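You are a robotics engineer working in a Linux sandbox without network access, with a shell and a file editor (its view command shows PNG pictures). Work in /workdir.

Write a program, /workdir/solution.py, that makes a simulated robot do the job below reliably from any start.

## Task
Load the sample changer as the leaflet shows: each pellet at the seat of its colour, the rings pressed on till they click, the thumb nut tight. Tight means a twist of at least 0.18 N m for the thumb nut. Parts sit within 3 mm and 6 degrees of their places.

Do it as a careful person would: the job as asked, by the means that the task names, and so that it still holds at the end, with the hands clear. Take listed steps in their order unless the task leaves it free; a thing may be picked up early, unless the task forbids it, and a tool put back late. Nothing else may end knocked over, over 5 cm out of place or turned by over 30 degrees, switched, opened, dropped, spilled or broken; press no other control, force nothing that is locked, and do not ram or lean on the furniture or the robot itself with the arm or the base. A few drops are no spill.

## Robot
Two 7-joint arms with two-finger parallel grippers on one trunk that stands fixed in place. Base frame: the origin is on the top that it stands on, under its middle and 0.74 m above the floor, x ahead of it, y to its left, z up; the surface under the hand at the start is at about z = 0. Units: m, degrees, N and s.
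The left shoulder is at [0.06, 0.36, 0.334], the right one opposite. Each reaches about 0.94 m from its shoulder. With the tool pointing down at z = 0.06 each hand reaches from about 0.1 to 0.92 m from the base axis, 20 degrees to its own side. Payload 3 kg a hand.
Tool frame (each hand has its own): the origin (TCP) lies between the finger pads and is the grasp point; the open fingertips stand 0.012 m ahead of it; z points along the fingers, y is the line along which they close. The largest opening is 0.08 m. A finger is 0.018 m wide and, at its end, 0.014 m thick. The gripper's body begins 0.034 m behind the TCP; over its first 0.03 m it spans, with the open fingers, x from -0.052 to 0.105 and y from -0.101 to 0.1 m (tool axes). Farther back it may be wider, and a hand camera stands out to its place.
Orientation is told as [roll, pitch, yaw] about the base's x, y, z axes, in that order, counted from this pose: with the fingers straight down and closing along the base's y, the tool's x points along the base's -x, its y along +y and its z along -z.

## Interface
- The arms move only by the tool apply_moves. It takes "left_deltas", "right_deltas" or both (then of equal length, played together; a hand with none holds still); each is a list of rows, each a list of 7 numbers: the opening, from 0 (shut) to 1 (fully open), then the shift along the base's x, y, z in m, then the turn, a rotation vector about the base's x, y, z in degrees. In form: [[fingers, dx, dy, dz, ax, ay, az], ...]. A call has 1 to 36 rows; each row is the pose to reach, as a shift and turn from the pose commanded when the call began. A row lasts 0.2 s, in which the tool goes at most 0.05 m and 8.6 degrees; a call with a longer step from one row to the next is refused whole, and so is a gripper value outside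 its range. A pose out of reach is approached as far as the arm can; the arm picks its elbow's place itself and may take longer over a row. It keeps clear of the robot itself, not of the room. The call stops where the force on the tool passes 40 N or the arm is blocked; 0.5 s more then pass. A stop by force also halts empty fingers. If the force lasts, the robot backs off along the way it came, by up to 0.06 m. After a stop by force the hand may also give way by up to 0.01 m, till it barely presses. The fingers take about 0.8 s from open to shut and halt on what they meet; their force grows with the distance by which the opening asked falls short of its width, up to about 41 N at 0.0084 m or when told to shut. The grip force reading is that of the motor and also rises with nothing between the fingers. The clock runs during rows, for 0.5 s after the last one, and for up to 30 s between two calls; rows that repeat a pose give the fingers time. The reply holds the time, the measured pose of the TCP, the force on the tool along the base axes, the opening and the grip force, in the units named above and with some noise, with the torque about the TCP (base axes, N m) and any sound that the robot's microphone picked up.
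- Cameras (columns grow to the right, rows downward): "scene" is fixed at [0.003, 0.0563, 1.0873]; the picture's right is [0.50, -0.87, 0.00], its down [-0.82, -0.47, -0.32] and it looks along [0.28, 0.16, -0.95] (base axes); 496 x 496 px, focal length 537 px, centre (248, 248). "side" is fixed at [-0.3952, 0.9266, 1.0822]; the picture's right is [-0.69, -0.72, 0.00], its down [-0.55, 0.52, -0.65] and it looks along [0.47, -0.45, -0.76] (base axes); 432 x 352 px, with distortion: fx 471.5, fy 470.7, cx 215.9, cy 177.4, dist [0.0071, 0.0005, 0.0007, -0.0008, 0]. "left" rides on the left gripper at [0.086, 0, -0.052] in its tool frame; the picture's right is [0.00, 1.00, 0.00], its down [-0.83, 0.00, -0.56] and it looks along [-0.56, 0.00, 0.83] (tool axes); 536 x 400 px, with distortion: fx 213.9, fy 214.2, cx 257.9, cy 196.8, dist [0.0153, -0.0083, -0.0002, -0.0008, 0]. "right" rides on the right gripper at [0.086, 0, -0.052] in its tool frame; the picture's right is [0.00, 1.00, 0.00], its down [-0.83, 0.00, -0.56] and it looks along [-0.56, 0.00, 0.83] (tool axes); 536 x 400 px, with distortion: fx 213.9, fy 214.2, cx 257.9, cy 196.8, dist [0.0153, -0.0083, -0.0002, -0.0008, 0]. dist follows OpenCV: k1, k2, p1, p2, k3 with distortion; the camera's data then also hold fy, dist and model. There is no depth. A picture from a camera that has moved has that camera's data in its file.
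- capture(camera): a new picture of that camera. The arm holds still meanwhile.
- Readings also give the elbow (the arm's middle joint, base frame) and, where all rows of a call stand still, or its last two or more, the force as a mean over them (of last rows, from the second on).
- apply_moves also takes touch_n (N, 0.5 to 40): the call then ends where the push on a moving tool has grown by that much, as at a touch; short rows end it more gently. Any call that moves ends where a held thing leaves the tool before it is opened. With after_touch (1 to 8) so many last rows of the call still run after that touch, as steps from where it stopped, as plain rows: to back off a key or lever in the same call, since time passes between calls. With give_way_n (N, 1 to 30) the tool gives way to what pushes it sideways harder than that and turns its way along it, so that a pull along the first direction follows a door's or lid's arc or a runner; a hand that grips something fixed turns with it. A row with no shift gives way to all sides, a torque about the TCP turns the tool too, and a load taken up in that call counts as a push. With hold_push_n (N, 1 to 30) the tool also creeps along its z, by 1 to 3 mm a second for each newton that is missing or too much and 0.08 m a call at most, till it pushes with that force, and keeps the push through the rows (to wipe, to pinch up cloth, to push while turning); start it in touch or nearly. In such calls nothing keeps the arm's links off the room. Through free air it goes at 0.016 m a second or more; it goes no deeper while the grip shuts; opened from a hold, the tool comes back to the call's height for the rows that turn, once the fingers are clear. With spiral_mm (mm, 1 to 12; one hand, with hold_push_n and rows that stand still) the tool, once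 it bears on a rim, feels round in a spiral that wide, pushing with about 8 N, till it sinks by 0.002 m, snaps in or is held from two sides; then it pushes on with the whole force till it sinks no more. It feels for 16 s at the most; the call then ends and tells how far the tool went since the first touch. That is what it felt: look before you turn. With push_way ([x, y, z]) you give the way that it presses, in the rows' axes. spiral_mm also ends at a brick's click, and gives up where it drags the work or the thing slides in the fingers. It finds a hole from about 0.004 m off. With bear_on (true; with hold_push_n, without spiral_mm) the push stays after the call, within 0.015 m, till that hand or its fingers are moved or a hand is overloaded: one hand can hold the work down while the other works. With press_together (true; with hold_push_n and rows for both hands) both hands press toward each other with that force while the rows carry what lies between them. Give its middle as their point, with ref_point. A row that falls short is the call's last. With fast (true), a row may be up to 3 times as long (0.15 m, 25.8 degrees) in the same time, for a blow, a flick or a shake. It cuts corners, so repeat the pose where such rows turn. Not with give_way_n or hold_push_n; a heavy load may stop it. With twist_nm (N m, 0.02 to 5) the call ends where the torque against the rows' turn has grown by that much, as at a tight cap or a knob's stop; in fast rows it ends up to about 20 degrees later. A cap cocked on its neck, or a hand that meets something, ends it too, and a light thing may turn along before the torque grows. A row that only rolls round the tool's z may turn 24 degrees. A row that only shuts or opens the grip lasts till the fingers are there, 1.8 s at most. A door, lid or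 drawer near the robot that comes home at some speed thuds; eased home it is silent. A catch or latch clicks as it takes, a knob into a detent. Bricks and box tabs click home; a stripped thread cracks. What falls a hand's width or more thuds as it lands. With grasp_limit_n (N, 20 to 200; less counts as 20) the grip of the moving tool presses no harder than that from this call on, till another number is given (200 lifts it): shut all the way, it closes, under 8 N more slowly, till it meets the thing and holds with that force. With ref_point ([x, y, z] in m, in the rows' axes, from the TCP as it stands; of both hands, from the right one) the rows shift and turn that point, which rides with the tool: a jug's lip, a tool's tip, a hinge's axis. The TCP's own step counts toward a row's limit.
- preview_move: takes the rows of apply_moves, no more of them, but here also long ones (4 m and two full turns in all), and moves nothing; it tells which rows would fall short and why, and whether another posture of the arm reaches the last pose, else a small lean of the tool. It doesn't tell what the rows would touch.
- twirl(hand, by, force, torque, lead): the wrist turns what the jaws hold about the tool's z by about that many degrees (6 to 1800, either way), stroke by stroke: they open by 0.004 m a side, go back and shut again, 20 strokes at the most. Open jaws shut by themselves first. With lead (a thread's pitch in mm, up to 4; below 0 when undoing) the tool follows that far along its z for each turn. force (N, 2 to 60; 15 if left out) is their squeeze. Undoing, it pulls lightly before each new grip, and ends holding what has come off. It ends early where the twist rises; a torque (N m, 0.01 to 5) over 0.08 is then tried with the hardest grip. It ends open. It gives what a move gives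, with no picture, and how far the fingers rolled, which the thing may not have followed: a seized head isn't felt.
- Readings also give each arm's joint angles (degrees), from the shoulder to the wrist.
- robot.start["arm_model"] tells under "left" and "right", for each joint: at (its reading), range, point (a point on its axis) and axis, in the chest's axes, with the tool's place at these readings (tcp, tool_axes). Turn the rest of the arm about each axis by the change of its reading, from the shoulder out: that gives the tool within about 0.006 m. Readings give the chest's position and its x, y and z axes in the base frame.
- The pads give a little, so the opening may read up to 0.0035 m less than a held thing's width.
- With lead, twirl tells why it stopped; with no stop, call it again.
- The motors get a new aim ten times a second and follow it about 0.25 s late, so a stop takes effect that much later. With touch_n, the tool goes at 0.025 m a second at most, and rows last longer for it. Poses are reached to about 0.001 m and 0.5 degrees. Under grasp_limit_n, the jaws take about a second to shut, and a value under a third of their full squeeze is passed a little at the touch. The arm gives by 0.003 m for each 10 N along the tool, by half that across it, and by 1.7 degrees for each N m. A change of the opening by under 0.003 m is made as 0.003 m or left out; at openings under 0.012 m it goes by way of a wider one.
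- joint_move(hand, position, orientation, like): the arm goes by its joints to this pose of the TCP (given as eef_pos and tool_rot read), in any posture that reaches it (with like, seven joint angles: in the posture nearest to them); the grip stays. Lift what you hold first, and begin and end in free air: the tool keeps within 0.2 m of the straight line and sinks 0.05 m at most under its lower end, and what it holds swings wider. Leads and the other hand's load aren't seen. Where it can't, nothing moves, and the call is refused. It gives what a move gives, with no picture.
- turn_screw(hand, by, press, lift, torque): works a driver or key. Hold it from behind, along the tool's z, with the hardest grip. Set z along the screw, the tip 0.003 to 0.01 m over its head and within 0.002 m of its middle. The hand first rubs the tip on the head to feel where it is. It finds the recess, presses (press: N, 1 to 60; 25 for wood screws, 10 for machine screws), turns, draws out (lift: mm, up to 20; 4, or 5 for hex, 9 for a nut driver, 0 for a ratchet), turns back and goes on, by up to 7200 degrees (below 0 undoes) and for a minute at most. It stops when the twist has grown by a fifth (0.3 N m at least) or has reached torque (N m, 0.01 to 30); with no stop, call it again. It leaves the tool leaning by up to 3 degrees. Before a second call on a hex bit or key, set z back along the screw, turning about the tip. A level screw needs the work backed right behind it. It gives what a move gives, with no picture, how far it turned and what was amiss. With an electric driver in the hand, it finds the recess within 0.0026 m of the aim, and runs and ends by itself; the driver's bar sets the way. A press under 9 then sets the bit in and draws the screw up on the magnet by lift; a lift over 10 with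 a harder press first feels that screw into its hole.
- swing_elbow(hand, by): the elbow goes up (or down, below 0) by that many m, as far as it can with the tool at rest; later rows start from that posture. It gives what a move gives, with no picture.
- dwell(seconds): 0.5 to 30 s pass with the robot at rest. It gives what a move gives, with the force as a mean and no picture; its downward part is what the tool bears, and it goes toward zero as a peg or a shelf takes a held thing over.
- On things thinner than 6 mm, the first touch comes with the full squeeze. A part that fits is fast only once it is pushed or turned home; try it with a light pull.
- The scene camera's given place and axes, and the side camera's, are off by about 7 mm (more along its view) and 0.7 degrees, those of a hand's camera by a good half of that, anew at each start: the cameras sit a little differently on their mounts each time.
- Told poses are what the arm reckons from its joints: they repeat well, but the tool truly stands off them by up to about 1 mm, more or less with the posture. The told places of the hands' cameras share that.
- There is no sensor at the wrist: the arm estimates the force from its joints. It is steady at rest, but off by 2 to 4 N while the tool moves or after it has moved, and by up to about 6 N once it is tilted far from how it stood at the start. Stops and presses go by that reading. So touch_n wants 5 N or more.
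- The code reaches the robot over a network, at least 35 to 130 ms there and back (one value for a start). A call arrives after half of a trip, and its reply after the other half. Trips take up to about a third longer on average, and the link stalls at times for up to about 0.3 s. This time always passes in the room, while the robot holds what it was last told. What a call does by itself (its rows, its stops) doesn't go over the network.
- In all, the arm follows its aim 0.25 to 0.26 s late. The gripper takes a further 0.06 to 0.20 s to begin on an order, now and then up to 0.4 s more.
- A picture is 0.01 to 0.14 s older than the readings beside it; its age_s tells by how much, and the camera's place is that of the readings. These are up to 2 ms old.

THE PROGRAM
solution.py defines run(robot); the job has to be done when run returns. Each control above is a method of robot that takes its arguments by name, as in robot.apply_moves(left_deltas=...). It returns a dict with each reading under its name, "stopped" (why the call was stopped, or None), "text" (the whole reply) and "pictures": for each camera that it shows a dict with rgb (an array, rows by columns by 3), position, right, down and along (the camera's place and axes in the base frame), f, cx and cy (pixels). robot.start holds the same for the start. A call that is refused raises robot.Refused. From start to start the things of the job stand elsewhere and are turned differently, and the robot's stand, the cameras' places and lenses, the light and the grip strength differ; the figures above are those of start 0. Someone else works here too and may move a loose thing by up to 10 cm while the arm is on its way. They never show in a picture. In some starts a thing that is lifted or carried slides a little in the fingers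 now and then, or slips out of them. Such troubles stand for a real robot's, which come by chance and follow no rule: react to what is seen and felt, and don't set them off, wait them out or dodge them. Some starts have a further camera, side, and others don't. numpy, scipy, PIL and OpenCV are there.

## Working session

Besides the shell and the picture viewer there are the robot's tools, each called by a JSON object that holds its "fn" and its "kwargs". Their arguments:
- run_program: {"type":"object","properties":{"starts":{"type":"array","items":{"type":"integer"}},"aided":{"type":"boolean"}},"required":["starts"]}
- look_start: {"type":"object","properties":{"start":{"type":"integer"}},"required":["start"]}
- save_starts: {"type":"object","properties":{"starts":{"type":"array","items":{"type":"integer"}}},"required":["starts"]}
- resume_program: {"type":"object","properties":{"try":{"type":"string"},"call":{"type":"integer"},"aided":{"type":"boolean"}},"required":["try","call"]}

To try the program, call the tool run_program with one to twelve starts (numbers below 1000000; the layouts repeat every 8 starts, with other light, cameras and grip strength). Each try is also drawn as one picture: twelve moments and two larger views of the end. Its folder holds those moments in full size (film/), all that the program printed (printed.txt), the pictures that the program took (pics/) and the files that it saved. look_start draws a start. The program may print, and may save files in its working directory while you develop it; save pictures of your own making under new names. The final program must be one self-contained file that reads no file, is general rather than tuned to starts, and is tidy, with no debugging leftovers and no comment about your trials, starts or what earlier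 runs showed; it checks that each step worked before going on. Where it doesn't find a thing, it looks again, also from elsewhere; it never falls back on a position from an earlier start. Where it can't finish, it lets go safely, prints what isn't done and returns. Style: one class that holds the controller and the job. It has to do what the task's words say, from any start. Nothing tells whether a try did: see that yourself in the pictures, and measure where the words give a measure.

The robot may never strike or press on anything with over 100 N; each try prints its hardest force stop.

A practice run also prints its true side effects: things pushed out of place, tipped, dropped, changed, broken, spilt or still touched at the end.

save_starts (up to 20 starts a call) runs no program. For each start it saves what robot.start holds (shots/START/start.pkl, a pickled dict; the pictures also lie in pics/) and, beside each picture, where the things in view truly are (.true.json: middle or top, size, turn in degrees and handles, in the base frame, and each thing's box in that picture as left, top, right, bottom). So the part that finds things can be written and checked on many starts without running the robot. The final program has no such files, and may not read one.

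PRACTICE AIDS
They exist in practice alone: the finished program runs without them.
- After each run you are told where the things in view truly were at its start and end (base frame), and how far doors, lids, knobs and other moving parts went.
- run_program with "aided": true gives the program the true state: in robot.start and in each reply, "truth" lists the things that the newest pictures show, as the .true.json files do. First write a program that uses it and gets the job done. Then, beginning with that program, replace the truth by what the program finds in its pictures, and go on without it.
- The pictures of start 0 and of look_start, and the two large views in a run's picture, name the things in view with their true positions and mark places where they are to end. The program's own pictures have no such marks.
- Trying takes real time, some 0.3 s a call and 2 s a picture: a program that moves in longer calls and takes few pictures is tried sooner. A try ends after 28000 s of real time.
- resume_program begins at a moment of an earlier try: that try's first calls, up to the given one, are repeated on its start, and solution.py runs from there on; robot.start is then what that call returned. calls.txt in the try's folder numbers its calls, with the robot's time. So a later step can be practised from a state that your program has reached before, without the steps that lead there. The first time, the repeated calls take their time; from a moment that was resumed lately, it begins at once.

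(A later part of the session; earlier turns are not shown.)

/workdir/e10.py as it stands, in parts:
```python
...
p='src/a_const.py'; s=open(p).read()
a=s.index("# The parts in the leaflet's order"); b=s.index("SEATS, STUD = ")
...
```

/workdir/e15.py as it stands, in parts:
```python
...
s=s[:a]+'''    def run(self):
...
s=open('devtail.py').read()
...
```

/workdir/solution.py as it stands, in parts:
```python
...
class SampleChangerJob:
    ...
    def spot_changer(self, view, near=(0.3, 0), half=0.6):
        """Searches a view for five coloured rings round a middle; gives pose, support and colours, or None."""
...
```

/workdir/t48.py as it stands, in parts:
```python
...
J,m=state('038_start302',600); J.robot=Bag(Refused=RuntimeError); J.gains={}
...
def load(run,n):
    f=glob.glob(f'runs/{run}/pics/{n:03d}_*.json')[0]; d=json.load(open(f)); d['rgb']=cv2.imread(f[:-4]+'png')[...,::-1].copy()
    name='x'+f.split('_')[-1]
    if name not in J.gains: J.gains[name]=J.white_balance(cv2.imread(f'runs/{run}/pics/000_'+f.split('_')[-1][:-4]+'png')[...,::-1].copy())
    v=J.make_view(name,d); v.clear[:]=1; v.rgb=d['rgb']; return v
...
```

View /workdir/tmp/a.png

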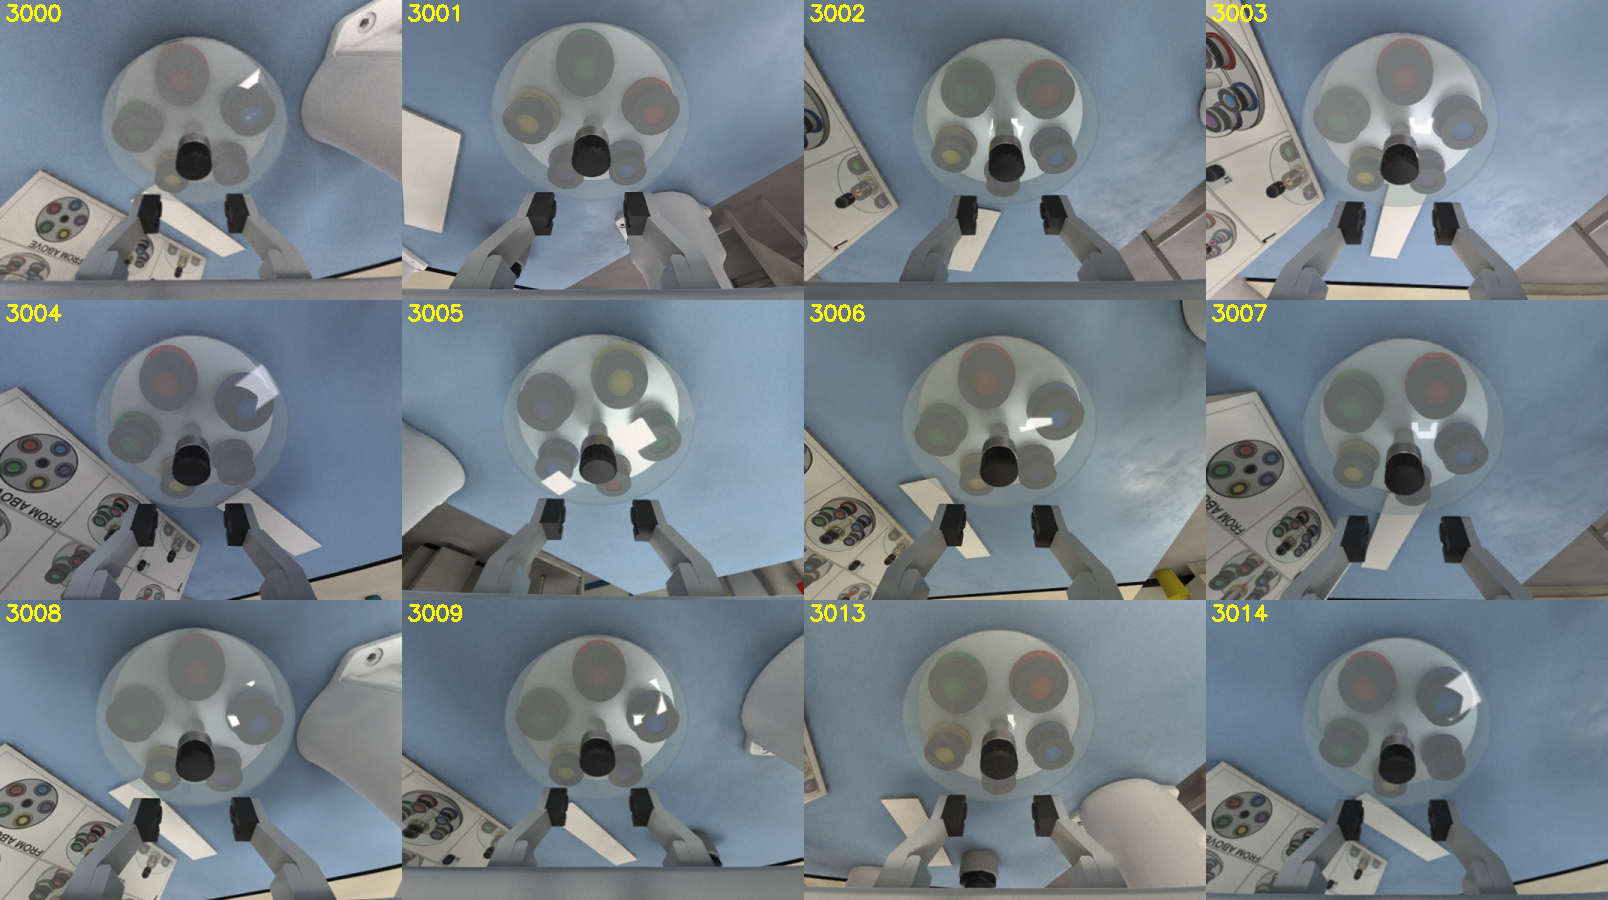

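View /workdir/runs/043_start3003/film.png

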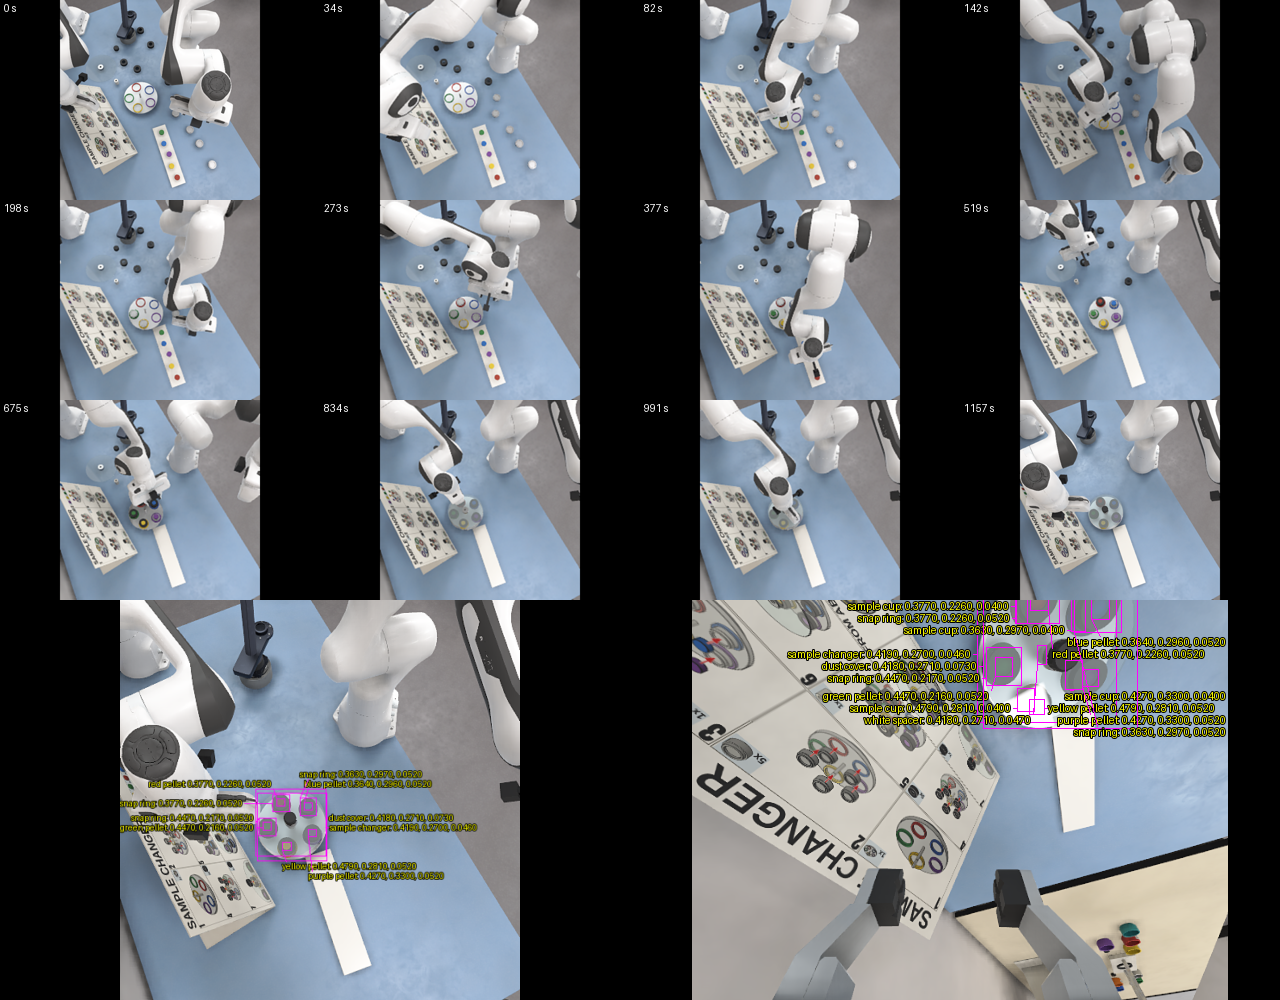

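{"fn": "run_program", "kwargs": {"starts": [4000,4001,4002,4003,4004,4005,4006,4007,4009,4013,4014,4015]}}

```text
start 4000: the program ran to its end; ended at 1267 s after 603 calls; force stops 0; side effects: none; picture: runs/044_start4000/film.png
truly, at the start (base frame, m): sample changer middle [0.237, 0.25, 0.046], turned -103.0 degrees; sample cup middle [0.214, 0.411, 0.01], turned -94.0 degrees; blue pellet middle [0.404, 0.387, 0.012], turned -91.0 degrees; sample cup middle [0.136, 0.476, 0.01], turned -80.0 degrees; red pellet middle [0.397, 0.558, 0.012], turned -91.0 degrees; sample cup middle [0.295, 0.576, 0.01], turned -92.0 degrees; green pellet middle [0.395, 0.33, 0.012], turned -91.0 degrees; sample cup middle [0.336, 0.642, 0.01], turned -117.0 degrees; yellow pellet middle [0.405, 0.501, 0.012], turned -91.0 degrees; sample cup middle [0.243, 0.707, 0.01], turned -108.0 degrees; purple pellet middle [0.396, 0.444, 0.012], turned -91.0 degrees; white spacer middle [0.416, 0.149, 0.017], turned -103.0 degrees; dust cover middle [0.425, -0.055, 0.009], turned -74.0 degrees; snap ring middle [0.088, 0.202, 0.008], turned 167.0 degrees; snap ring middle [0.26, -0.012, 0.008], turned -179.0 degrees; snap ring middle [0.085, 0.046, 0.008], turned 169.0 degrees
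truly, at the end (base frame, m): sample changer middle [0.237, 0.25, 0.046], turned -103.0 degrees; sample cup middle [0.206, 0.198, 0.04], turned -156.0 degrees; blue pellet middle [0.179, 0.264, 0.052], turned -21.0 degrees; sample cup middle [0.178, 0.264, 0.04], turned 114.0 degrees; red pellet middle [0.206, 0.198, 0.052], turned -30.0 degrees; sample cup middle [0.232, 0.311, 0.04], turned -122.0 degrees; green pellet middle [0.277, 0.203, 0.052], turned -98.0 degrees; sample cup middle [0.277, 0.203, 0.04], turned 1.0 degrees; yellow pellet middle [0.294, 0.273, 0.052], turned 163.0 degrees; sample cup middle [0.293, 0.273, 0.04], turned -30.0 degrees; purple pellet middle [0.232, 0.31, 0.052], turned 149.0 degrees; white spacer middle [0.237, 0.25, 0.047], turned -36.0 degrees; dust cover middle [0.237, 0.25, 0.073], turned -32.0 degrees; snap ring middle [0.178, 0.264, 0.052], turned -123.0 degrees; snap ring middle [0.277, 0.203, 0.052], turned 166.0 degrees; snap ring middle [0.232, 0.311, 0.052], turned -160.0 degrees
Setback: the cup slipped out of the fingers.
Setback: the cup slipped out of the fingers.
The sample changer is loaded and the thumb nut is tight.

start 4001: the program ran to its end; ended at 1281 s after 615 calls; force stops 0; side effects: none; picture: runs/044_start4001/film.png
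truly, at the start (base frame, m): sample changer middle [0.3, -0.263, 0.046], turned -59.0 degrees; sample cup middle [0.135, -0.211, 0.01], turned -50.0 degrees; blue pellet middle [0.262, 0.008, 0.012], turned -43.0 degrees; sample cup middle [0.136, -0.039, 0.01], turned -31.0 degrees; red pellet middle [0.131, 0.118, 0.012], turned -43.0 degrees; sample cup middle [0.076, -0.122, 0.01], turned -68.0 degrees; green pellet middle [0.298, -0.037, 0.012], turned -43.0 degrees; sample cup middle [0.024, -0.193, 0.01], turned -48.0 degrees; yellow pellet middle [0.178, 0.085, 0.012], turned -43.0 degrees; sample cup middle [-0.055, -0.071, 0.01], turned -56.0 degrees; purple pellet middle [0.214, 0.04, 0.012], turned -43.0 degrees; white spacer middle [0.457, -0.324, 0.017], turned -50.0 degrees; dust cover middle [0.601, -0.368, 0.009], turned -36.0 degrees; snap ring middle [0.332, -0.446, 0.008], turned -132.0 degrees; snap ring middle [0.433, -0.453, 0.008], turned -155.0 degrees; snap ring middle [0.467, -0.554, 0.008], turned -157.0 degrees
truly, at the end (base frame, m): sample changer middle [0.3, -0.263, 0.046], turned -59.0 degrees; sample cup middle [0.324, -0.207, 0.04], turned -10.0 degrees; blue pellet middle [0.247, -0.295, 0.052], turned -127.0 degrees; sample cup middle [0.254, -0.223, 0.04], turned 8.0 degrees; red pellet middle [0.313, -0.323, 0.052], turned -71.0 degrees; sample cup middle [0.313, -0.322, 0.04], turned -43.0 degrees; green pellet middle [0.36, -0.268, 0.052], turned -48.0 degrees; sample cup middle [0.248, -0.295, 0.04], turned -48.0 degrees; yellow pellet middle [0.324, -0.207, 0.052], turned 172.0 degrees; sample cup middle [0.361, -0.268, 0.04], turned -152.0 degrees; purple pellet middle [0.255, -0.223, 0.052], turned -51.0 degrees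; white spacer middle [0.3, -0.264, 0.047], turned -59.0 degrees; dust cover middle [0.3, -0.264, 0.073], turned -159.0 degrees; snap ring middle [0.248, -0.295, 0.052], turned 117.0 degrees; snap ring middle [0.361, -0.268, 0.052], turned -156.0 degrees; snap ring middle [0.254, -0.223, 0.052], turned 115.0 degrees
Setback: the cup slipped out of the fingers.
The sample changer is loaded and the thumb nut is tight.

start 4002: the program ran to its end; ended at 1091 s after 564 calls; force stops 0; side effects: none; picture: runs/044_start4002/film.png
truly, at the start (base frame, m): sample changer middle [0.345, 0.223, 0.046], turned -144.0 degrees; sample cup middle [0.279, 0.385, 0.01], turned -133.0 degrees; blue pellet middle [0.555, 0.409, 0.012], turned -142.0 degrees; sample cup middle [0.351, 0.442, 0.01], turned -100.0 degrees; red pellet middle [0.685, 0.52, 0.012], turned -142.0 degrees; sample cup middle [0.458, 0.541, 0.01], turned -124.0 degrees; green pellet middle [0.505, 0.38, 0.012], turned -142.0 degrees; sample cup middle [0.469, 0.46, 0.01], turned -114.0 degrees; yellow pellet middle [0.645, 0.479, 0.012], turned -142.0 degrees; sample cup middle [0.548, 0.665, 0.01], turned -141.0 degrees; purple pellet middle [0.595, 0.45, 0.012], turned -142.0 degrees; white spacer middle [0.283, 0.095, 0.017], turned -148.0 degrees; dust cover middle [0.176, -0.028, 0.009], turned -135.0 degrees; snap ring middle [0.148, 0.212, 0.008], turned 163.0 degrees; snap ring middle [0.228, 0.133, 0.008], turned 149.0 degrees; snap ring middle [0.096, 0.124, 0.008], turned 114.0 degrees
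truly, at the end (base frame, m): sample changer middle [0.345, 0.224, 0.046], turned -144.0 degrees; sample cup middle [0.309, 0.272, 0.04], turned -123.0 degrees; blue pellet middle [0.309, 0.272, 0.052], turned -5.0 degrees; sample cup middle [0.287, 0.205, 0.04], turned -149.0 degrees; red pellet middle [0.287, 0.206, 0.052], turned 132.0 degrees; sample cup middle [0.381, 0.272, 0.04], turned 178.0 degrees; green pellet middle [0.344, 0.163, 0.052], turned 176.0 degrees; sample cup middle [0.403, 0.204, 0.04], turned -155.0 degrees; yellow pellet middle [0.403, 0.204, 0.052], turned 167.0 degrees; sample cup middle [0.344, 0.163, 0.04], turned 106.0 degrees; purple pellet middle [0.381, 0.272, 0.052], turned -86.0 degrees; white spacer middle [0.344, 0.223, 0.047], turned -148.0 degrees; dust cover middle [0.345, 0.224, 0.073], turned -142.0 degrees; snap ring middle [0.287, 0.205, 0.052], turned 148.0 degrees; snap ring middle [0.381, 0.272, 0.052], turned 116.0 degrees; snap ring middle [0.344, 0.163, 0.052], turned 79.0 degrees
Setback: the cup slipped out of the fingers.
The sample changer is loaded and the thumb nut is tight.

start 4003: the program ran to its end; ended at 1156 s after 586 calls; force stops 0; side effects: none; picture: runs/044_start4003/film.png
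truly, at the start (base frame, m): sample changer middle [0.348, 0.215, 0.046], turned -120.0 degrees; sample cup middle [0.28, 0.397, 0.01], turned -170.0 degrees; blue pellet middle [0.537, 0.409, 0.012], turned -142.0 degrees; sample cup middle [0.368, 0.418, 0.01], turned -110.0 degrees; red pellet middle [0.667, 0.52, 0.012], turned -142.0 degrees; sample cup middle [0.427, 0.513, 0.01], turned -105.0 degrees; green pellet middle [0.487, 0.38, 0.012], turned -142.0 degrees; sample cup middle [0.479, 0.578, 0.01], turned -146.0 degrees; yellow pellet middle [0.627, 0.478, 0.012], turned -142.0 degrees; sample cup middle [0.557, 0.664, 0.01], turned -112.0 degrees; purple pellet middle [0.577, 0.45, 0.012], turned -142.0 degrees; white spacer middle [0.301, 0.054, 0.017], turned -119.0 degrees; dust cover middle [0.244, -0.068, 0.009], turned -134.0 degrees; snap ring middle [0.202, 0.324, 0.008], turned 155.0 degrees; snap ring middle [0.186, 0.132, 0.008], turned 100.0 degrees; snap ring middle [0.008, 0.15, 0.008], turned 147.0 degrees
truly, at the end (base frame, m): sample changer middle [0.348, 0.215, 0.046], turned -120.0 degrees; sample cup middle [0.295, 0.246, 0.04], turned -163.0 degrees; blue pellet middle [0.295, 0.245, 0.052], turned -69.0 degrees; sample cup middle [0.373, 0.16, 0.04], turned -162.0 degrees; red pellet middle [0.302, 0.175, 0.052], turned -147.0 degrees; sample cup middle [0.302, 0.174, 0.04], turned -150.0 degrees; green pellet middle [0.373, 0.16, 0.052], turned -167.0 degrees; sample cup middle [0.408, 0.222, 0.04], turned 169.0 degrees; yellow pellet middle [0.408, 0.223, 0.052], turned 173.0 degrees; sample cup middle [0.36, 0.275, 0.04], turned -113.0 degrees; purple pellet middle [0.36, 0.275, 0.052], turned 179.0 degrees; white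 spacer middle [0.348, 0.216, 0.047], turned -116.0 degrees; dust cover middle [0.348, 0.216, 0.073], turned -129.0 degrees; snap ring middle [0.302, 0.174, 0.052], turned 66.0 degrees; snap ring middle [0.295, 0.246, 0.052], turned 95.0 degrees; snap ring middle [0.408, 0.222, 0.052], turned 47.0 degrees
The sample changer is loaded and the thumb nut is tight.

start 4004: the program ran to its end; ended at 1150 s after 568 calls; force stops 0; side effects: none; picture: runs/044_start4004/film.png
truly, at the start (base frame, m): sample changer middle [0.348, 0.238, 0.046], turned -139.0 degrees; sample cup middle [0.324, 0.447, 0.01], turned -103.0 degrees; blue pellet middle [0.55, 0.386, 0.012], turned -129.0 degrees; sample cup middle [0.435, 0.411, 0.01], turned -136.0 degrees; red pellet middle [0.652, 0.523, 0.012], turned -129.0 degrees; sample cup middle [0.418, 0.55, 0.01], turned -113.0 degrees; green pellet middle [0.508, 0.346, 0.012], turned -129.0 degrees; sample cup middle [0.5, 0.589, 0.01], turned -120.0 degrees; yellow pellet middle [0.622, 0.474, 0.012], turned -129.0 degrees; sample cup middle [0.604, 0.604, 0.01], turned -123.0 degrees; purple pellet middle [0.58, 0.435, 0.012], turned -129.0 degrees; white spacer middle [0.264, 0.087, 0.017], turned -128.0 degrees; dust cover middle [0.18, -0.031, 0.009], turned -138.0 degrees; snap ring middle [0.134, 0.221, 0.008], turned 154.0 degrees; snap ring middle [0.228, 0.156, 0.008], turned 127.0 degrees; snap ring middle [0.042, 0.201, 0.008], turned 149.0 degrees
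truly, at the end (base frame, m): sample changer middle [0.348, 0.238, 0.046], turned -139.0 degrees; sample cup middle [0.292, 0.214, 0.04], turned -147.0 degrees; blue pellet middle [0.308, 0.285, 0.052], turned 4.0 degrees; sample cup middle [0.408, 0.224, 0.04], turned -167.0 degrees; red pellet middle [0.292, 0.214, 0.052], turned -10.0 degrees; sample cup middle [0.354, 0.177, 0.04], turned -163.0 degrees; green pellet middle [0.354, 0.177, 0.052], turned -69.0 degrees; sample cup middle [0.38, 0.29, 0.04], turned -123.0 degrees; yellow pellet middle [0.408, 0.225, 0.052], turned -162.0 degrees; sample cup middle [0.309, 0.285, 0.04], turned -127.0 degrees; purple pellet middle [0.38, 0.29, 0.052], turned -116.0 degrees; white spacer middle [0.349, 0.239, 0.047], turned -128.0 degrees; dust cover middle [0.349, 0.239, 0.073], turned -144.0 degrees; snap ring middle [0.38, 0.29, 0.052], turned 105.0 degrees; snap ring middle [0.354, 0.177, 0.052], turned 117.0 degrees; snap ring middle [0.408, 0.224, 0.052], turned -132.0 degrees
The sample changer is loaded and the thumb nut is tight.

start 4005: the program ran to its end; ended at 1269 s after 609 calls; force stops 0; side effects: none; picture: runs/044_start4005/film.png
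truly, at the start (base frame, m): sample changer middle [0.335, -0.251, 0.046], turned -47.0 degrees; sample cup middle [0.149, -0.243, 0.01], turned -61.0 degrees; blue pellet middle [0.206, 0.034, 0.012], turned -27.0 degrees; sample cup middle [0.099, -0.168, 0.01], turned -22.0 degrees; red pellet middle [0.05, 0.105, 0.012], turned -27.0 degrees; sample cup middle [0.088, -0.058, 0.01], turned -13.0 degrees; green pellet middle [0.254, 0.001, 0.012], turned -27.0 degrees; sample cup middle [-0.014, -0.136, 0.01], turned -18.0 degrees; yellow pellet middle [0.105, 0.086, 0.012], turned -27.0 degrees; sample cup middle [-0.072, -0.08, 0.01], turned -75.0 degrees; purple pellet middle [0.152, 0.053, 0.012], turned -27.0 degrees; white spacer middle [0.524, -0.278, 0.017], turned -67.0 degrees; dust cover middle [0.61, -0.383, 0.009], turned -43.0 degrees; snap ring middle [0.463, -0.342, 0.008], turned -148.0 degrees; snap ring middle [0.323, -0.455, 0.008], turned -109.0 degrees; snap ring middle [0.426, -0.489, 0.008], turned -123.0 degrees
truly, at the end (base frame, m): sample changer middle [0.335, -0.25, 0.046], turned -47.0 degrees; sample cup middle [0.347, -0.191, 0.04], turned -30.0 degrees; blue pellet middle [0.289, -0.292, 0.052], turned -19.0 degrees; sample cup middle [0.29, -0.292, 0.04], turned 1.0 degrees; red pellet middle [0.36, -0.305, 0.052], turned 37.0 degrees; sample cup middle [0.281, -0.221, 0.04], turned 115.0 degrees; green pellet middle [0.395, -0.243, 0.052], turned -14.0 degrees; sample cup middle [0.36, -0.305, 0.04], turned -97.0 degrees; yellow pellet middle [0.346, -0.191, 0.052], turned 87.0 degrees; sample cup middle [0.396, -0.243, 0.04], turned 95.0 degrees; purple pellet middle [0.282, -0.221, 0.052], turned -19.0 degrees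; white spacer middle [0.334, -0.25, 0.047], turned -79.0 degrees; dust cover middle [0.335, -0.25, 0.073], turned -65.0 degrees; snap ring middle [0.36, -0.305, 0.052], turned -137.0 degrees; snap ring middle [0.281, -0.221, 0.052], turned 75.0 degrees; snap ring middle [0.347, -0.191, 0.052], turned -75.0 degrees
Setback: the ring slipped out of the fingers.
Setback: the cover slipped out of the fingers.
The sample changer is loaded and the thumb nut is tight.

start 4006: the program ran to its end; ended at 1339 s after 663 calls; force stops 0; side effects: none; picture: runs/044_start4006/film.png
truly, at the start (base frame, m): sample changer middle [0.296, 0.249, 0.046], turned -131.0 degrees; sample cup middle [0.464, 0.345, 0.01], turned -169.0 degrees; blue pellet middle [0.533, 0.243, 0.012], turned -135.0 degrees; sample cup middle [0.388, 0.384, 0.01], turned -155.0 degrees; red pellet middle [0.647, 0.37, 0.012], turned -135.0 degrees; sample cup middle [0.315, 0.51, 0.01], turned -135.0 degrees; green pellet middle [0.487, 0.208, 0.012], turned -135.0 degrees; sample cup middle [0.409, 0.556, 0.01], turned -150.0 degrees; yellow pellet middle [0.613, 0.324, 0.012], turned -135.0 degrees; sample cup middle [0.503, 0.668, 0.01], turned -112.0 degrees; purple pellet middle [0.567, 0.289, 0.012], turned -135.0 degrees; white spacer middle [0.214, 0.13, 0.017], turned -130.0 degrees; dust cover middle [0.238, -0.098, 0.009], turned -111.0 degrees; snap ring middle [0.182, 0.334, 0.008], turned 119.0 degrees; snap ring middle [0.113, 0.196, 0.008], turned 161.0 degrees; snap ring middle [0.123, 0.099, 0.008], turned 165.0 degrees
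truly, at the end (base frame, m): sample changer middle [0.304, 0.244, 0.046], turned -128.0 degrees; sample cup middle [0.365, 0.242, 0.04], turned -180.0 degrees; blue pellet middle [0.257, 0.281, 0.052], turned -91.0 degrees; sample cup middle [0.325, 0.301, 0.04], turned 167.0 degrees; red pellet middle [0.254, 0.21, 0.052], turned -123.0 degrees; sample cup middle [0.254, 0.21, 0.04], turned 158.0 degrees; green pellet middle [0.321, 0.186, 0.052], turned -120.0 degrees; sample cup middle [0.257, 0.281, 0.04], turned -78.0 degrees; yellow pellet middle [0.365, 0.243, 0.052], turned -156.0 degrees; sample cup middle [0.321, 0.186, 0.04], turned -148.0 degrees; purple pellet middle [0.325, 0.301, 0.052], turned 55.0 degrees; white spacer middle [0.304, 0.244, 0.047], turned -135.0 degrees; dust cover middle [0.304, 0.244, 0.073], turned -100.0 degrees; snap ring middle [0.325, 0.301, 0.052], turned 130.0 degrees; snap ring middle [0.257, 0.281, 0.052], turned 153.0 degrees; snap ring middle [0.254, 0.21, 0.052], turned 144.0 degrees
Setback: the cup slipped out of the fingers.
Setback: the pellet didn't go home.
The sample changer is loaded and the thumb nut is tight.

start 4007: the program ran to its end; ended at 1312 s after 643 calls; force stops 0; side effects: none; picture: runs/044_start4007/film.png
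truly, at the start (base frame, m): sample changer middle [0.348, 0.199, 0.046], turned -141.0 degrees; sample cup middle [0.255, 0.374, 0.01], turned -160.0 degrees; blue pellet middle [0.513, 0.342, 0.012], turned -151.0 degrees; sample cup middle [0.41, 0.447, 0.01], turned -167.0 degrees; red pellet middle [0.658, 0.433, 0.012], turned -151.0 degrees; sample cup middle [0.362, 0.541, 0.01], turned -122.0 degrees; green pellet middle [0.46, 0.321, 0.012], turned -151.0 degrees; sample cup middle [0.531, 0.533, 0.01], turned -110.0 degrees; yellow pellet middle [0.613, 0.398, 0.012], turned -151.0 degrees; sample cup middle [0.598, 0.591, 0.01], turned -100.0 degrees; purple pellet middle [0.559, 0.377, 0.012], turned -151.0 degrees; white spacer middle [0.218, 0.14, 0.017], turned -150.0 degrees; dust cover middle [0.268, -0.038, 0.009], turned -135.0 degrees; snap ring middle [0.148, 0.251, 0.008], turned 173.0 degrees; snap ring middle [0.16, 0.105, 0.008], turned 113.0 degrees; snap ring middle [0.128, 0.007, 0.008], turned 143.0 degrees
truly, at the end (base frame, m): sample changer middle [0.267, 0.258, 0.046], turned -127.0 degrees; sample cup middle [0.217, 0.224, 0.04], turned 84.0 degrees; blue pellet middle [0.219, 0.294, 0.052], turned -16.0 degrees; sample cup middle [0.219, 0.294, 0.04], turned 119.0 degrees; red pellet middle [0.218, 0.224, 0.052], turned 43.0 degrees; sample cup middle [0.328, 0.258, 0.04], turned -160.0 degrees; green pellet middle [0.285, 0.201, 0.052], turned -139.0 degrees; sample cup middle [0.287, 0.315, 0.04], turned 33.0 degrees; yellow pellet middle [0.328, 0.258, 0.052], turned 15.0 degrees; sample cup middle [0.285, 0.201, 0.04], turned -37.0 degrees; purple pellet middle [0.286, 0.315, 0.052], turned -50.0 degrees; white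 spacer middle [0.267, 0.258, 0.047], turned -150.0 degrees; dust cover middle [0.267, 0.259, 0.073], turned -121.0 degrees; snap ring middle [0.219, 0.294, 0.052], turned -168.0 degrees; snap ring middle [0.285, 0.201, 0.052], turned 126.0 degrees; snap ring middle [0.328, 0.258, 0.052], turned 87.0 degrees
The sample changer is loaded and the thumb nut is tight.

start 4009: the program ran to its end; ended at 1928 s after 932 calls; force stops 0; side effects: none; picture: runs/044_start4009/film.png
truly, at the start (base frame, m): sample changer middle [0.3, -0.263, 0.046], turned -59.0 degrees; sample cup middle [0.135, -0.211, 0.01], turned -50.0 degrees; blue pellet middle [0.262, 0.008, 0.012], turned -43.0 degrees; sample cup middle [0.136, -0.039, 0.01], turned -31.0 degrees; red pellet middle [0.131, 0.118, 0.012], turned -43.0 degrees; sample cup middle [0.076, -0.122, 0.01], turned -68.0 degrees; green pellet middle [0.298, -0.037, 0.012], turned -43.0 degrees; sample cup middle [0.024, -0.193, 0.01], turned -48.0 degrees; yellow pellet middle [0.178, 0.085, 0.012], turned -43.0 degrees; sample cup middle [-0.055, -0.071, 0.01], turned -56.0 degrees; purple pellet middle [0.214, 0.04, 0.012], turned -43.0 degrees; white spacer middle [0.457, -0.324, 0.017], turned -50.0 degrees; dust cover middle [0.601, -0.368, 0.009], turned -36.0 degrees; snap ring middle [0.332, -0.446, 0.008], turned -132.0 degrees; snap ring middle [0.433, -0.453, 0.008], turned -155.0 degrees; snap ring middle [0.467, -0.554, 0.008], turned -157.0 degrees
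truly, at the end (base frame, m): sample changer middle [0.3, -0.263, 0.046], turned -59.0 degrees; sample cup middle [0.248, -0.295, 0.04], turned -50.0 degrees; blue pellet middle [0.248, -0.294, 0.052], turned -125.0 degrees; sample cup middle [0.313, -0.323, 0.04], turned 106.0 degrees; red pellet middle [0.313, -0.323, 0.052], turned -127.0 degrees; sample cup middle [0.324, -0.208, 0.04], turned -11.0 degrees; green pellet middle [0.36, -0.269, 0.052], turned -48.0 degrees; sample cup middle [0.36, -0.269, 0.04], turned -6.0 degrees; yellow pellet middle [0.324, -0.208, 0.052], turned -176.0 degrees; sample cup middle [0.254, -0.223, 0.04], turned 133.0 degrees; purple pellet middle [0.255, -0.223, 0.052], turned -51.0 degrees; white spacer middle [0.3, -0.264, 0.047], turned -59.0 degrees; dust cover middle [0.3, -0.263, 0.073], turned -159.0 degrees; snap ring middle [0.313, -0.323, 0.052], turned -103.0 degrees; snap ring middle [0.254, -0.223, 0.052], turned 90.0 degrees; snap ring middle [0.324, -0.208, 0.052], turned -149.0 degrees
Setback: no cup is to be seen standing on the table.
Setback: the lost cup isn't to be seen.
Setback: the cup isn't where it was seen.
Setback: what was taken for a cup is another part.
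The sample changer is loaded and the thumb nut is tight.

start 4013: the program ran to its end; ended at 1263 s after 599 calls; force stops 0; side effects: none; picture: runs/044_start4013/film.png
truly, at the start (base frame, m): sample changer middle [0.335, -0.251, 0.046], turned -47.0 degrees; sample cup middle [0.149, -0.243, 0.01], turned -61.0 degrees; blue pellet middle [0.206, 0.034, 0.012], turned -27.0 degrees; sample cup middle [0.099, -0.168, 0.01], turned -22.0 degrees; red pellet middle [0.05, 0.105, 0.012], turned -27.0 degrees; sample cup middle [0.088, -0.058, 0.01], turned -13.0 degrees; green pellet middle [0.254, 0.001, 0.012], turned -27.0 degrees; sample cup middle [-0.014, -0.136, 0.01], turned -18.0 degrees; yellow pellet middle [0.105, 0.086, 0.012], turned -27.0 degrees; sample cup middle [-0.072, -0.08, 0.01], turned -75.0 degrees; purple pellet middle [0.152, 0.053, 0.012], turned -27.0 degrees; white spacer middle [0.524, -0.278, 0.017], turned -67.0 degrees; dust cover middle [0.61, -0.383, 0.009], turned -43.0 degrees; snap ring middle [0.463, -0.342, 0.008], turned -148.0 degrees; snap ring middle [0.323, -0.455, 0.008], turned -109.0 degrees; snap ring middle [0.426, -0.489, 0.008], turned -123.0 degrees
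truly, at the end (base frame, m): sample changer middle [0.335, -0.25, 0.046], turned -47.0 degrees; sample cup middle [0.281, -0.22, 0.04], turned -42.0 degrees; blue pellet middle [0.29, -0.291, 0.052], turned -23.0 degrees; sample cup middle [0.395, -0.242, 0.04], turned 11.0 degrees; red pellet middle [0.36, -0.305, 0.052], turned 94.0 degrees; sample cup middle [0.361, -0.305, 0.04], turned 56.0 degrees; green pellet middle [0.396, -0.242, 0.052], turned -26.0 degrees; sample cup middle [0.29, -0.292, 0.04], turned -62.0 degrees; yellow pellet middle [0.346, -0.19, 0.052], turned 93.0 degrees; sample cup middle [0.346, -0.19, 0.04], turned 125.0 degrees; purple pellet middle [0.282, -0.22, 0.052], turned -23.0 degrees; white spacer middle [0.335, -0.25, 0.047], turned -78.0 degrees; dust cover middle [0.335, -0.249, 0.073], turned -125.0 degrees; snap ring middle [0.395, -0.242, 0.052], turned -133.0 degrees; snap ring middle [0.29, -0.292, 0.052], turned -125.0 degrees; snap ring middle [0.361, -0.305, 0.052], turned -94.0 degrees
Setback: the cup slipped out of the fingers.
Setback: the cup isn't where it was seen.
The sample changer is loaded and the thumb nut is tight.

start 4014: the program ran to its end; ended at 1171 s after 610 calls; force stops 1, the hardest at 40 N; side effects: none; picture: runs/044_start4014/film.png
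truly, at the start (base frame, m): sample changer middle [0.296, 0.249, 0.046], turned -131.0 degrees; sample cup middle [0.464, 0.345, 0.01], turned -169.0 degrees; blue pellet middle [0.533, 0.243, 0.012], turned -135.0 degrees; sample cup middle [0.388, 0.384, 0.01], turned -155.0 degrees; red pellet middle [0.647, 0.37, 0.012], turned -135.0 degrees; sample cup middle [0.315, 0.51, 0.01], turned -135.0 degrees; green pellet middle [0.487, 0.208, 0.012], turned -135.0 degrees; sample cup middle [0.409, 0.556, 0.01], turned -150.0 degrees; yellow pellet middle [0.613, 0.324, 0.012], turned -135.0 degrees; sample cup middle [0.503, 0.668, 0.01], turned -112.0 degrees; purple pellet middle [0.567, 0.289, 0.012], turned -135.0 degrees; white spacer middle [0.214, 0.13, 0.017], turned -130.0 degrees; dust cover middle [0.238, -0.098, 0.009], turned -111.0 degrees; snap ring middle [0.182, 0.334, 0.008], turned 119.0 degrees; snap ring middle [0.113, 0.196, 0.008], turned 161.0 degrees; snap ring middle [0.123, 0.099, 0.008], turned 165.0 degrees
truly, at the end (base frame, m): sample changer middle [0.341, 0.16, 0.046], turned -131.0 degrees; sample cup middle [0.402, 0.154, 0.04], turned 155.0 degrees; blue pellet middle [0.296, 0.2, 0.052], turned -129.0 degrees; sample cup middle [0.366, 0.216, 0.04], turned 175.0 degrees; red pellet middle [0.289, 0.13, 0.052], turned -169.0 degrees; sample cup middle [0.295, 0.2, 0.04], turned 164.0 degrees; green pellet middle [0.354, 0.101, 0.052], turned -157.0 degrees; sample cup middle [0.354, 0.1, 0.04], turned 132.0 degrees; yellow pellet middle [0.402, 0.154, 0.052], turned -170.0 degrees; sample cup middle [0.288, 0.129, 0.04], turned 24.0 degrees; purple pellet middle [0.366, 0.216, 0.052], turned -117.0 degrees; white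 spacer middle [0.341, 0.16, 0.047], turned -142.0 degrees; dust cover middle [0.341, 0.16, 0.073], turned -27.0 degrees; snap ring middle [0.366, 0.216, 0.052], turned 75.0 degrees; snap ring middle [0.295, 0.2, 0.052], turned -108.0 degrees; snap ring middle [0.288, 0.129, 0.052], turned 154.0 degrees
The sample changer is loaded and the thumb nut is tight.

start 4015: the program ran to its end; ended at 1102 s after 562 calls; force stops 0; side effects: none; picture: runs/044_start4015/film.png
truly, at the start (base frame, m): sample changer middle [0.348, 0.199, 0.046], turned -141.0 degrees; sample cup middle [0.255, 0.374, 0.01], turned -160.0 degrees; blue pellet middle [0.513, 0.342, 0.012], turned -151.0 degrees; sample cup middle [0.41, 0.447, 0.01], turned -167.0 degrees; red pellet middle [0.658, 0.433, 0.012], turned -151.0 degrees; sample cup middle [0.362, 0.541, 0.01], turned -122.0 degrees; green pellet middle [0.46, 0.321, 0.012], turned -151.0 degrees; sample cup middle [0.531, 0.533, 0.01], turned -110.0 degrees; yellow pellet middle [0.613, 0.398, 0.012], turned -151.0 degrees; sample cup middle [0.598, 0.591, 0.01], turned -100.0 degrees; purple pellet middle [0.559, 0.377, 0.012], turned -151.0 degrees; white spacer middle [0.218, 0.14, 0.017], turned -150.0 degrees; dust cover middle [0.268, -0.038, 0.009], turned -135.0 degrees; snap ring middle [0.148, 0.251, 0.008], turned 173.0 degrees; snap ring middle [0.16, 0.105, 0.008], turned 113.0 degrees; snap ring middle [0.128, 0.007, 0.008], turned 143.0 degrees
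truly, at the end (base frame, m): sample changer middle [0.348, 0.199, 0.046], turned -141.0 degrees; sample cup middle [0.31, 0.247, 0.04], turned -101.0 degrees; blue pellet middle [0.311, 0.247, 0.052], turned 8.0 degrees; sample cup middle [0.381, 0.25, 0.04], turned 159.0 degrees; red pellet middle [0.292, 0.178, 0.052], turned 10.0 degrees; sample cup middle [0.292, 0.178, 0.04], turned -142.0 degrees; green pellet middle [0.351, 0.138, 0.052], turned -150.0 degrees; sample cup middle [0.35, 0.138, 0.04], turned -165.0 degrees; yellow pellet middle [0.406, 0.184, 0.052], turned 179.0 degrees; sample cup middle [0.407, 0.184, 0.04], turned -175.0 degrees; purple pellet middle [0.381, 0.25, 0.052], turned -124.0 degrees; white spacer middle [0.348, 0.2, 0.047], turned -159.0 degrees; dust cover middle [0.348, 0.2, 0.073], turned -130.0 degrees; snap ring middle [0.35, 0.138, 0.052], turned 143.0 degrees; snap ring middle [0.292, 0.178, 0.052], turned 108.0 degrees; snap ring middle [0.381, 0.25, 0.052], turned 53.0 degrees
Setback: the cup slipped out of the fingers.
The sample changer is loaded and the thumb nut is tight.
```

```bash
cd /workdir && cmp solution.py runs/044_start4000/solution.py && cat > t57.py <<'E'
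import glob,cv2,numpy as np
ims=[]
for r in sorted(glob.glob('runs/044_*')):
    fs=sorted(glob.glob(f'{r}/pics/*.png'),key=lambda f:int(f.split('/')[-1].split('_')[0]))
    im=cv2.resize(cv2.imread(fs[-1]),(402,300),interpolation=cv2.INTER_AREA); cv2.putText(im,r[-4:],(5,20),0,.7,(0,255,255),2); ims.append(im)
cv2.imwrite('tmp/a.png',np.vstack([np.hstack(ims[i:i+4]) for i in range(0,12,4)]))
from t48 import *
J.sites=[[] for _ in range(6)]
J.on_table=lambda p,*a:np.ones(p.shape[:-1],bool); J.behind_leaflet=lambda v,p:np.zeros(p.shape[:-1],bool)
for run in ('043_start3003','044_start4007','044_start4014'):
    J.gains={}; out=[]
    for f in sorted(glob.glob(f'runs/{run}/pics/*.json'),key=lambda f:int(f.split('/')[-1].split('_')[0])):
        n=int(f.split('/')[-1].split('_')[0])
        if 25<n<125 and ('left' in f or 'right' in f):
            v=load(run,n); s=J.spot_changer(v,(.33,.22),.2)
            if s: out.append(f'{n}:({s.pose[0]:.2f},{s.pose[1]:.2f}) z{v.pos[2]:.2f}')
    print(run,*out)
    print('  first apply_moves:',[l.split()[0]+'@'+l.split()[1] for l in open(f'runs/{run}/calls.txt') if 'apply' in l][:9])
E
rm -f tmp/a.png; python t57.py; grep -c slipped runs/04[34]_*/printed.txt | grep -v ":0"
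```

```text
043_start3003 40:(0.34,0.21) z0.24 44:(0.35,0.22) z0.24 48:(0.42,0.27) z0.20 52:(0.42,0.27) z0.24 56:(0.41,0.27) z0.20 60:(0.42,0.26) z0.20 70:(0.42,0.27) z0.24 74:(0.42,0.27) z0.20 78:(0.42,0.27) z0.20 83:(0.42,0.27) z0.20 102:(0.41,0.27) z0.15 110:(0.41,0.27) z0.15
  first apply_moves: ['1@1.7', '2@2.5', '68@134.7', '73@141.9', '74@144.4', '77@147.4', '78@148.8', '84@158.0', '85@159.6']
044_start4007 45:(0.35,0.20) z0.24 54:(0.27,0.25) z0.38 58:(0.26,0.26) z0.26 62:(0.27,0.25) z0.26 67:(0.27,0.26) z0.22 75:(0.26,0.26) z0.26 80:(0.27,0.25) z0.22 85:(0.26,0.25) z0.26 100:(0.26,0.26) z0.24 104:(0.27,0.26) z0.20 108:(0.27,0.25) z0.20 111:(0.27,0.26) z0.24
  first apply_moves: ['1@1.4', '2@2.2', '91@166.4', '99@180.2', '100@182.8', '103@185.7', '104@187.1', '111@197.5', '112@199.0']
044_start4014 39:(0.30,0.25) z0.26 46:(0.29,0.25) z0.26 51:(0.30,0.25) z0.22 55:(0.29,0.25) z0.22 73:(0.35,0.16) z0.49 77:(0.35,0.15) z0.24 81:(0.33,0.16) z0.20 86:(0.35,0.17) z0.20 91:(0.34,0.15) z0.20 102:(0.34,0.16) z0.13 112:(0.34,0.16) z0.15 120:(0.34,0.16) z0.15
  first apply_moves: ['1@1.7', '2@2.5', '74@142.5', '83@158.1', '84@160.7', '87@163.7', '88@165.1', '92@169.5', '93@170.9']
runs/043_start3006/printed.txt:1
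runs/043_start3009/printed.txt:1
runs/043_start3013/printed.txt:1
runs/044_start4000/printed.txt:2
runs/044_start4001/printed.txt:1
runs/044_start4002/printed.txt:1
runs/044_start4005/printed.txt:2
runs/044_start4006/printed.txt:1
runs/044_start4013/printed.txt:1
runs/044_start4015/printed.txt:1
```

View /workdir/tmp/a.png

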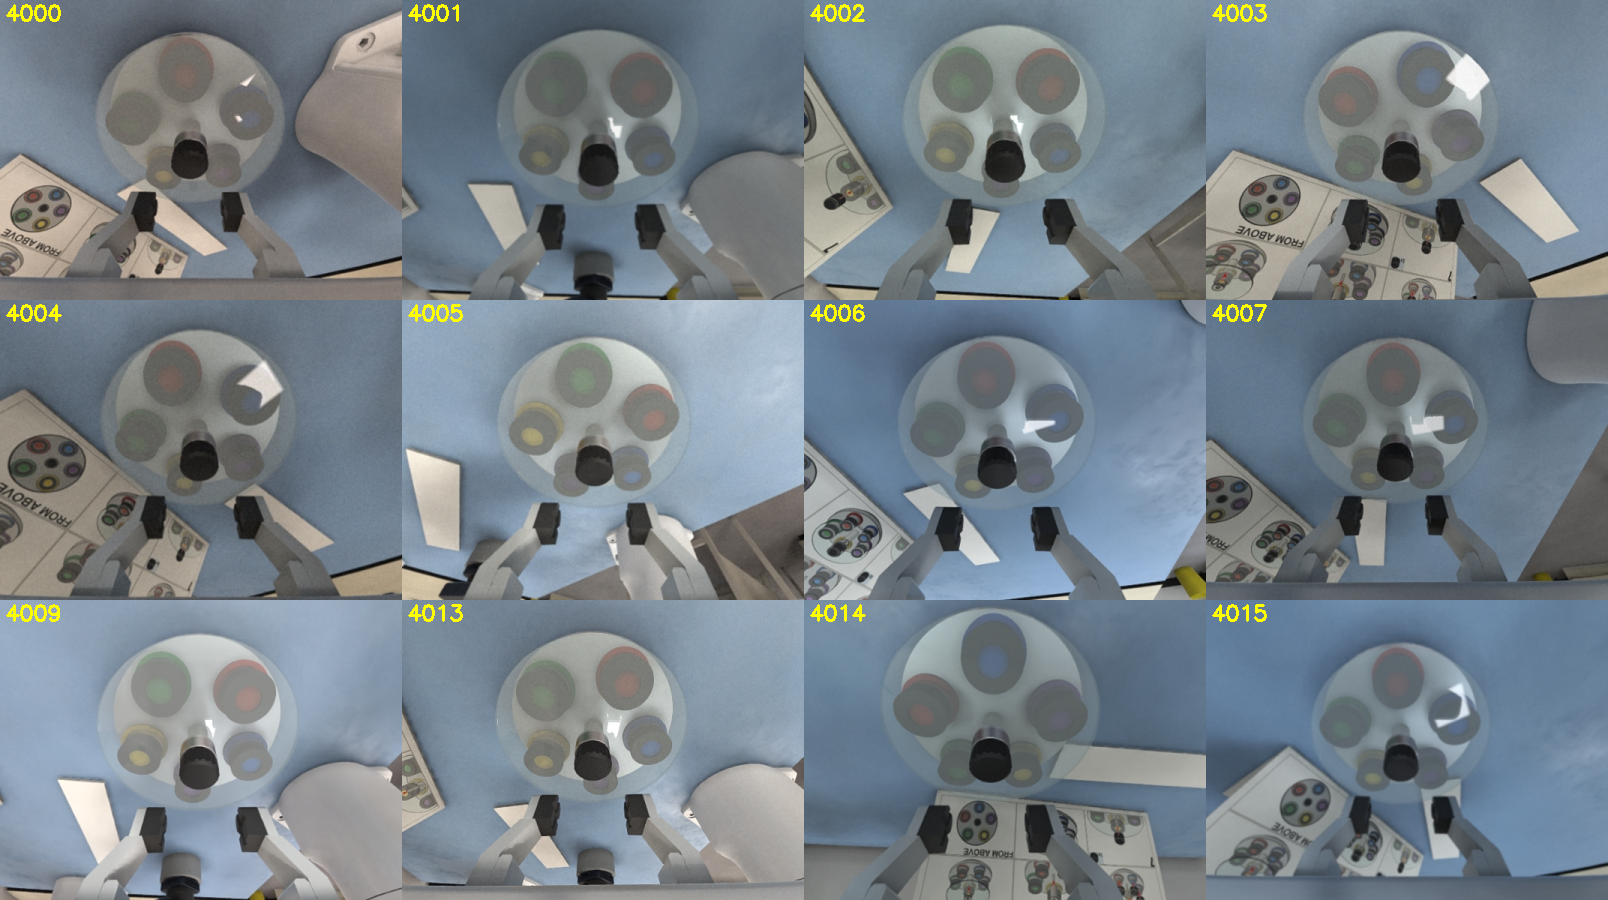

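```bash
cd /workdir && cmp solution.py runs/044_start4015/solution.py && echo same; grep -n "^import\|^from\|^class\|^def " solution.py; grep -n -i "open(\|pickle\|imwrite\|truth\|TODO\|debug\|trial\|start [0-9]" solution.py; sed -n 1,4p solution.py
```

```text
same
5:from types import SimpleNamespace as Bag
7:import cv2
8:import numpy as np
9:from scipy.ndimage import maximum_filter, minimum_filter
10:from scipy.optimize import least_squares, linear_sum_assignment
11:from scipy.spatial.distance import cdist
12:from scipy.spatial.transform import Rotation
118:class SampleChangerJob:
2313:def run(robot):
"""Loads the sample changer: cups, pellets, snap rings, spacer, dust cover, thumb nut.

Lengths are in m and angles in radians unless a name or the robot's interface says degrees.
"""
```

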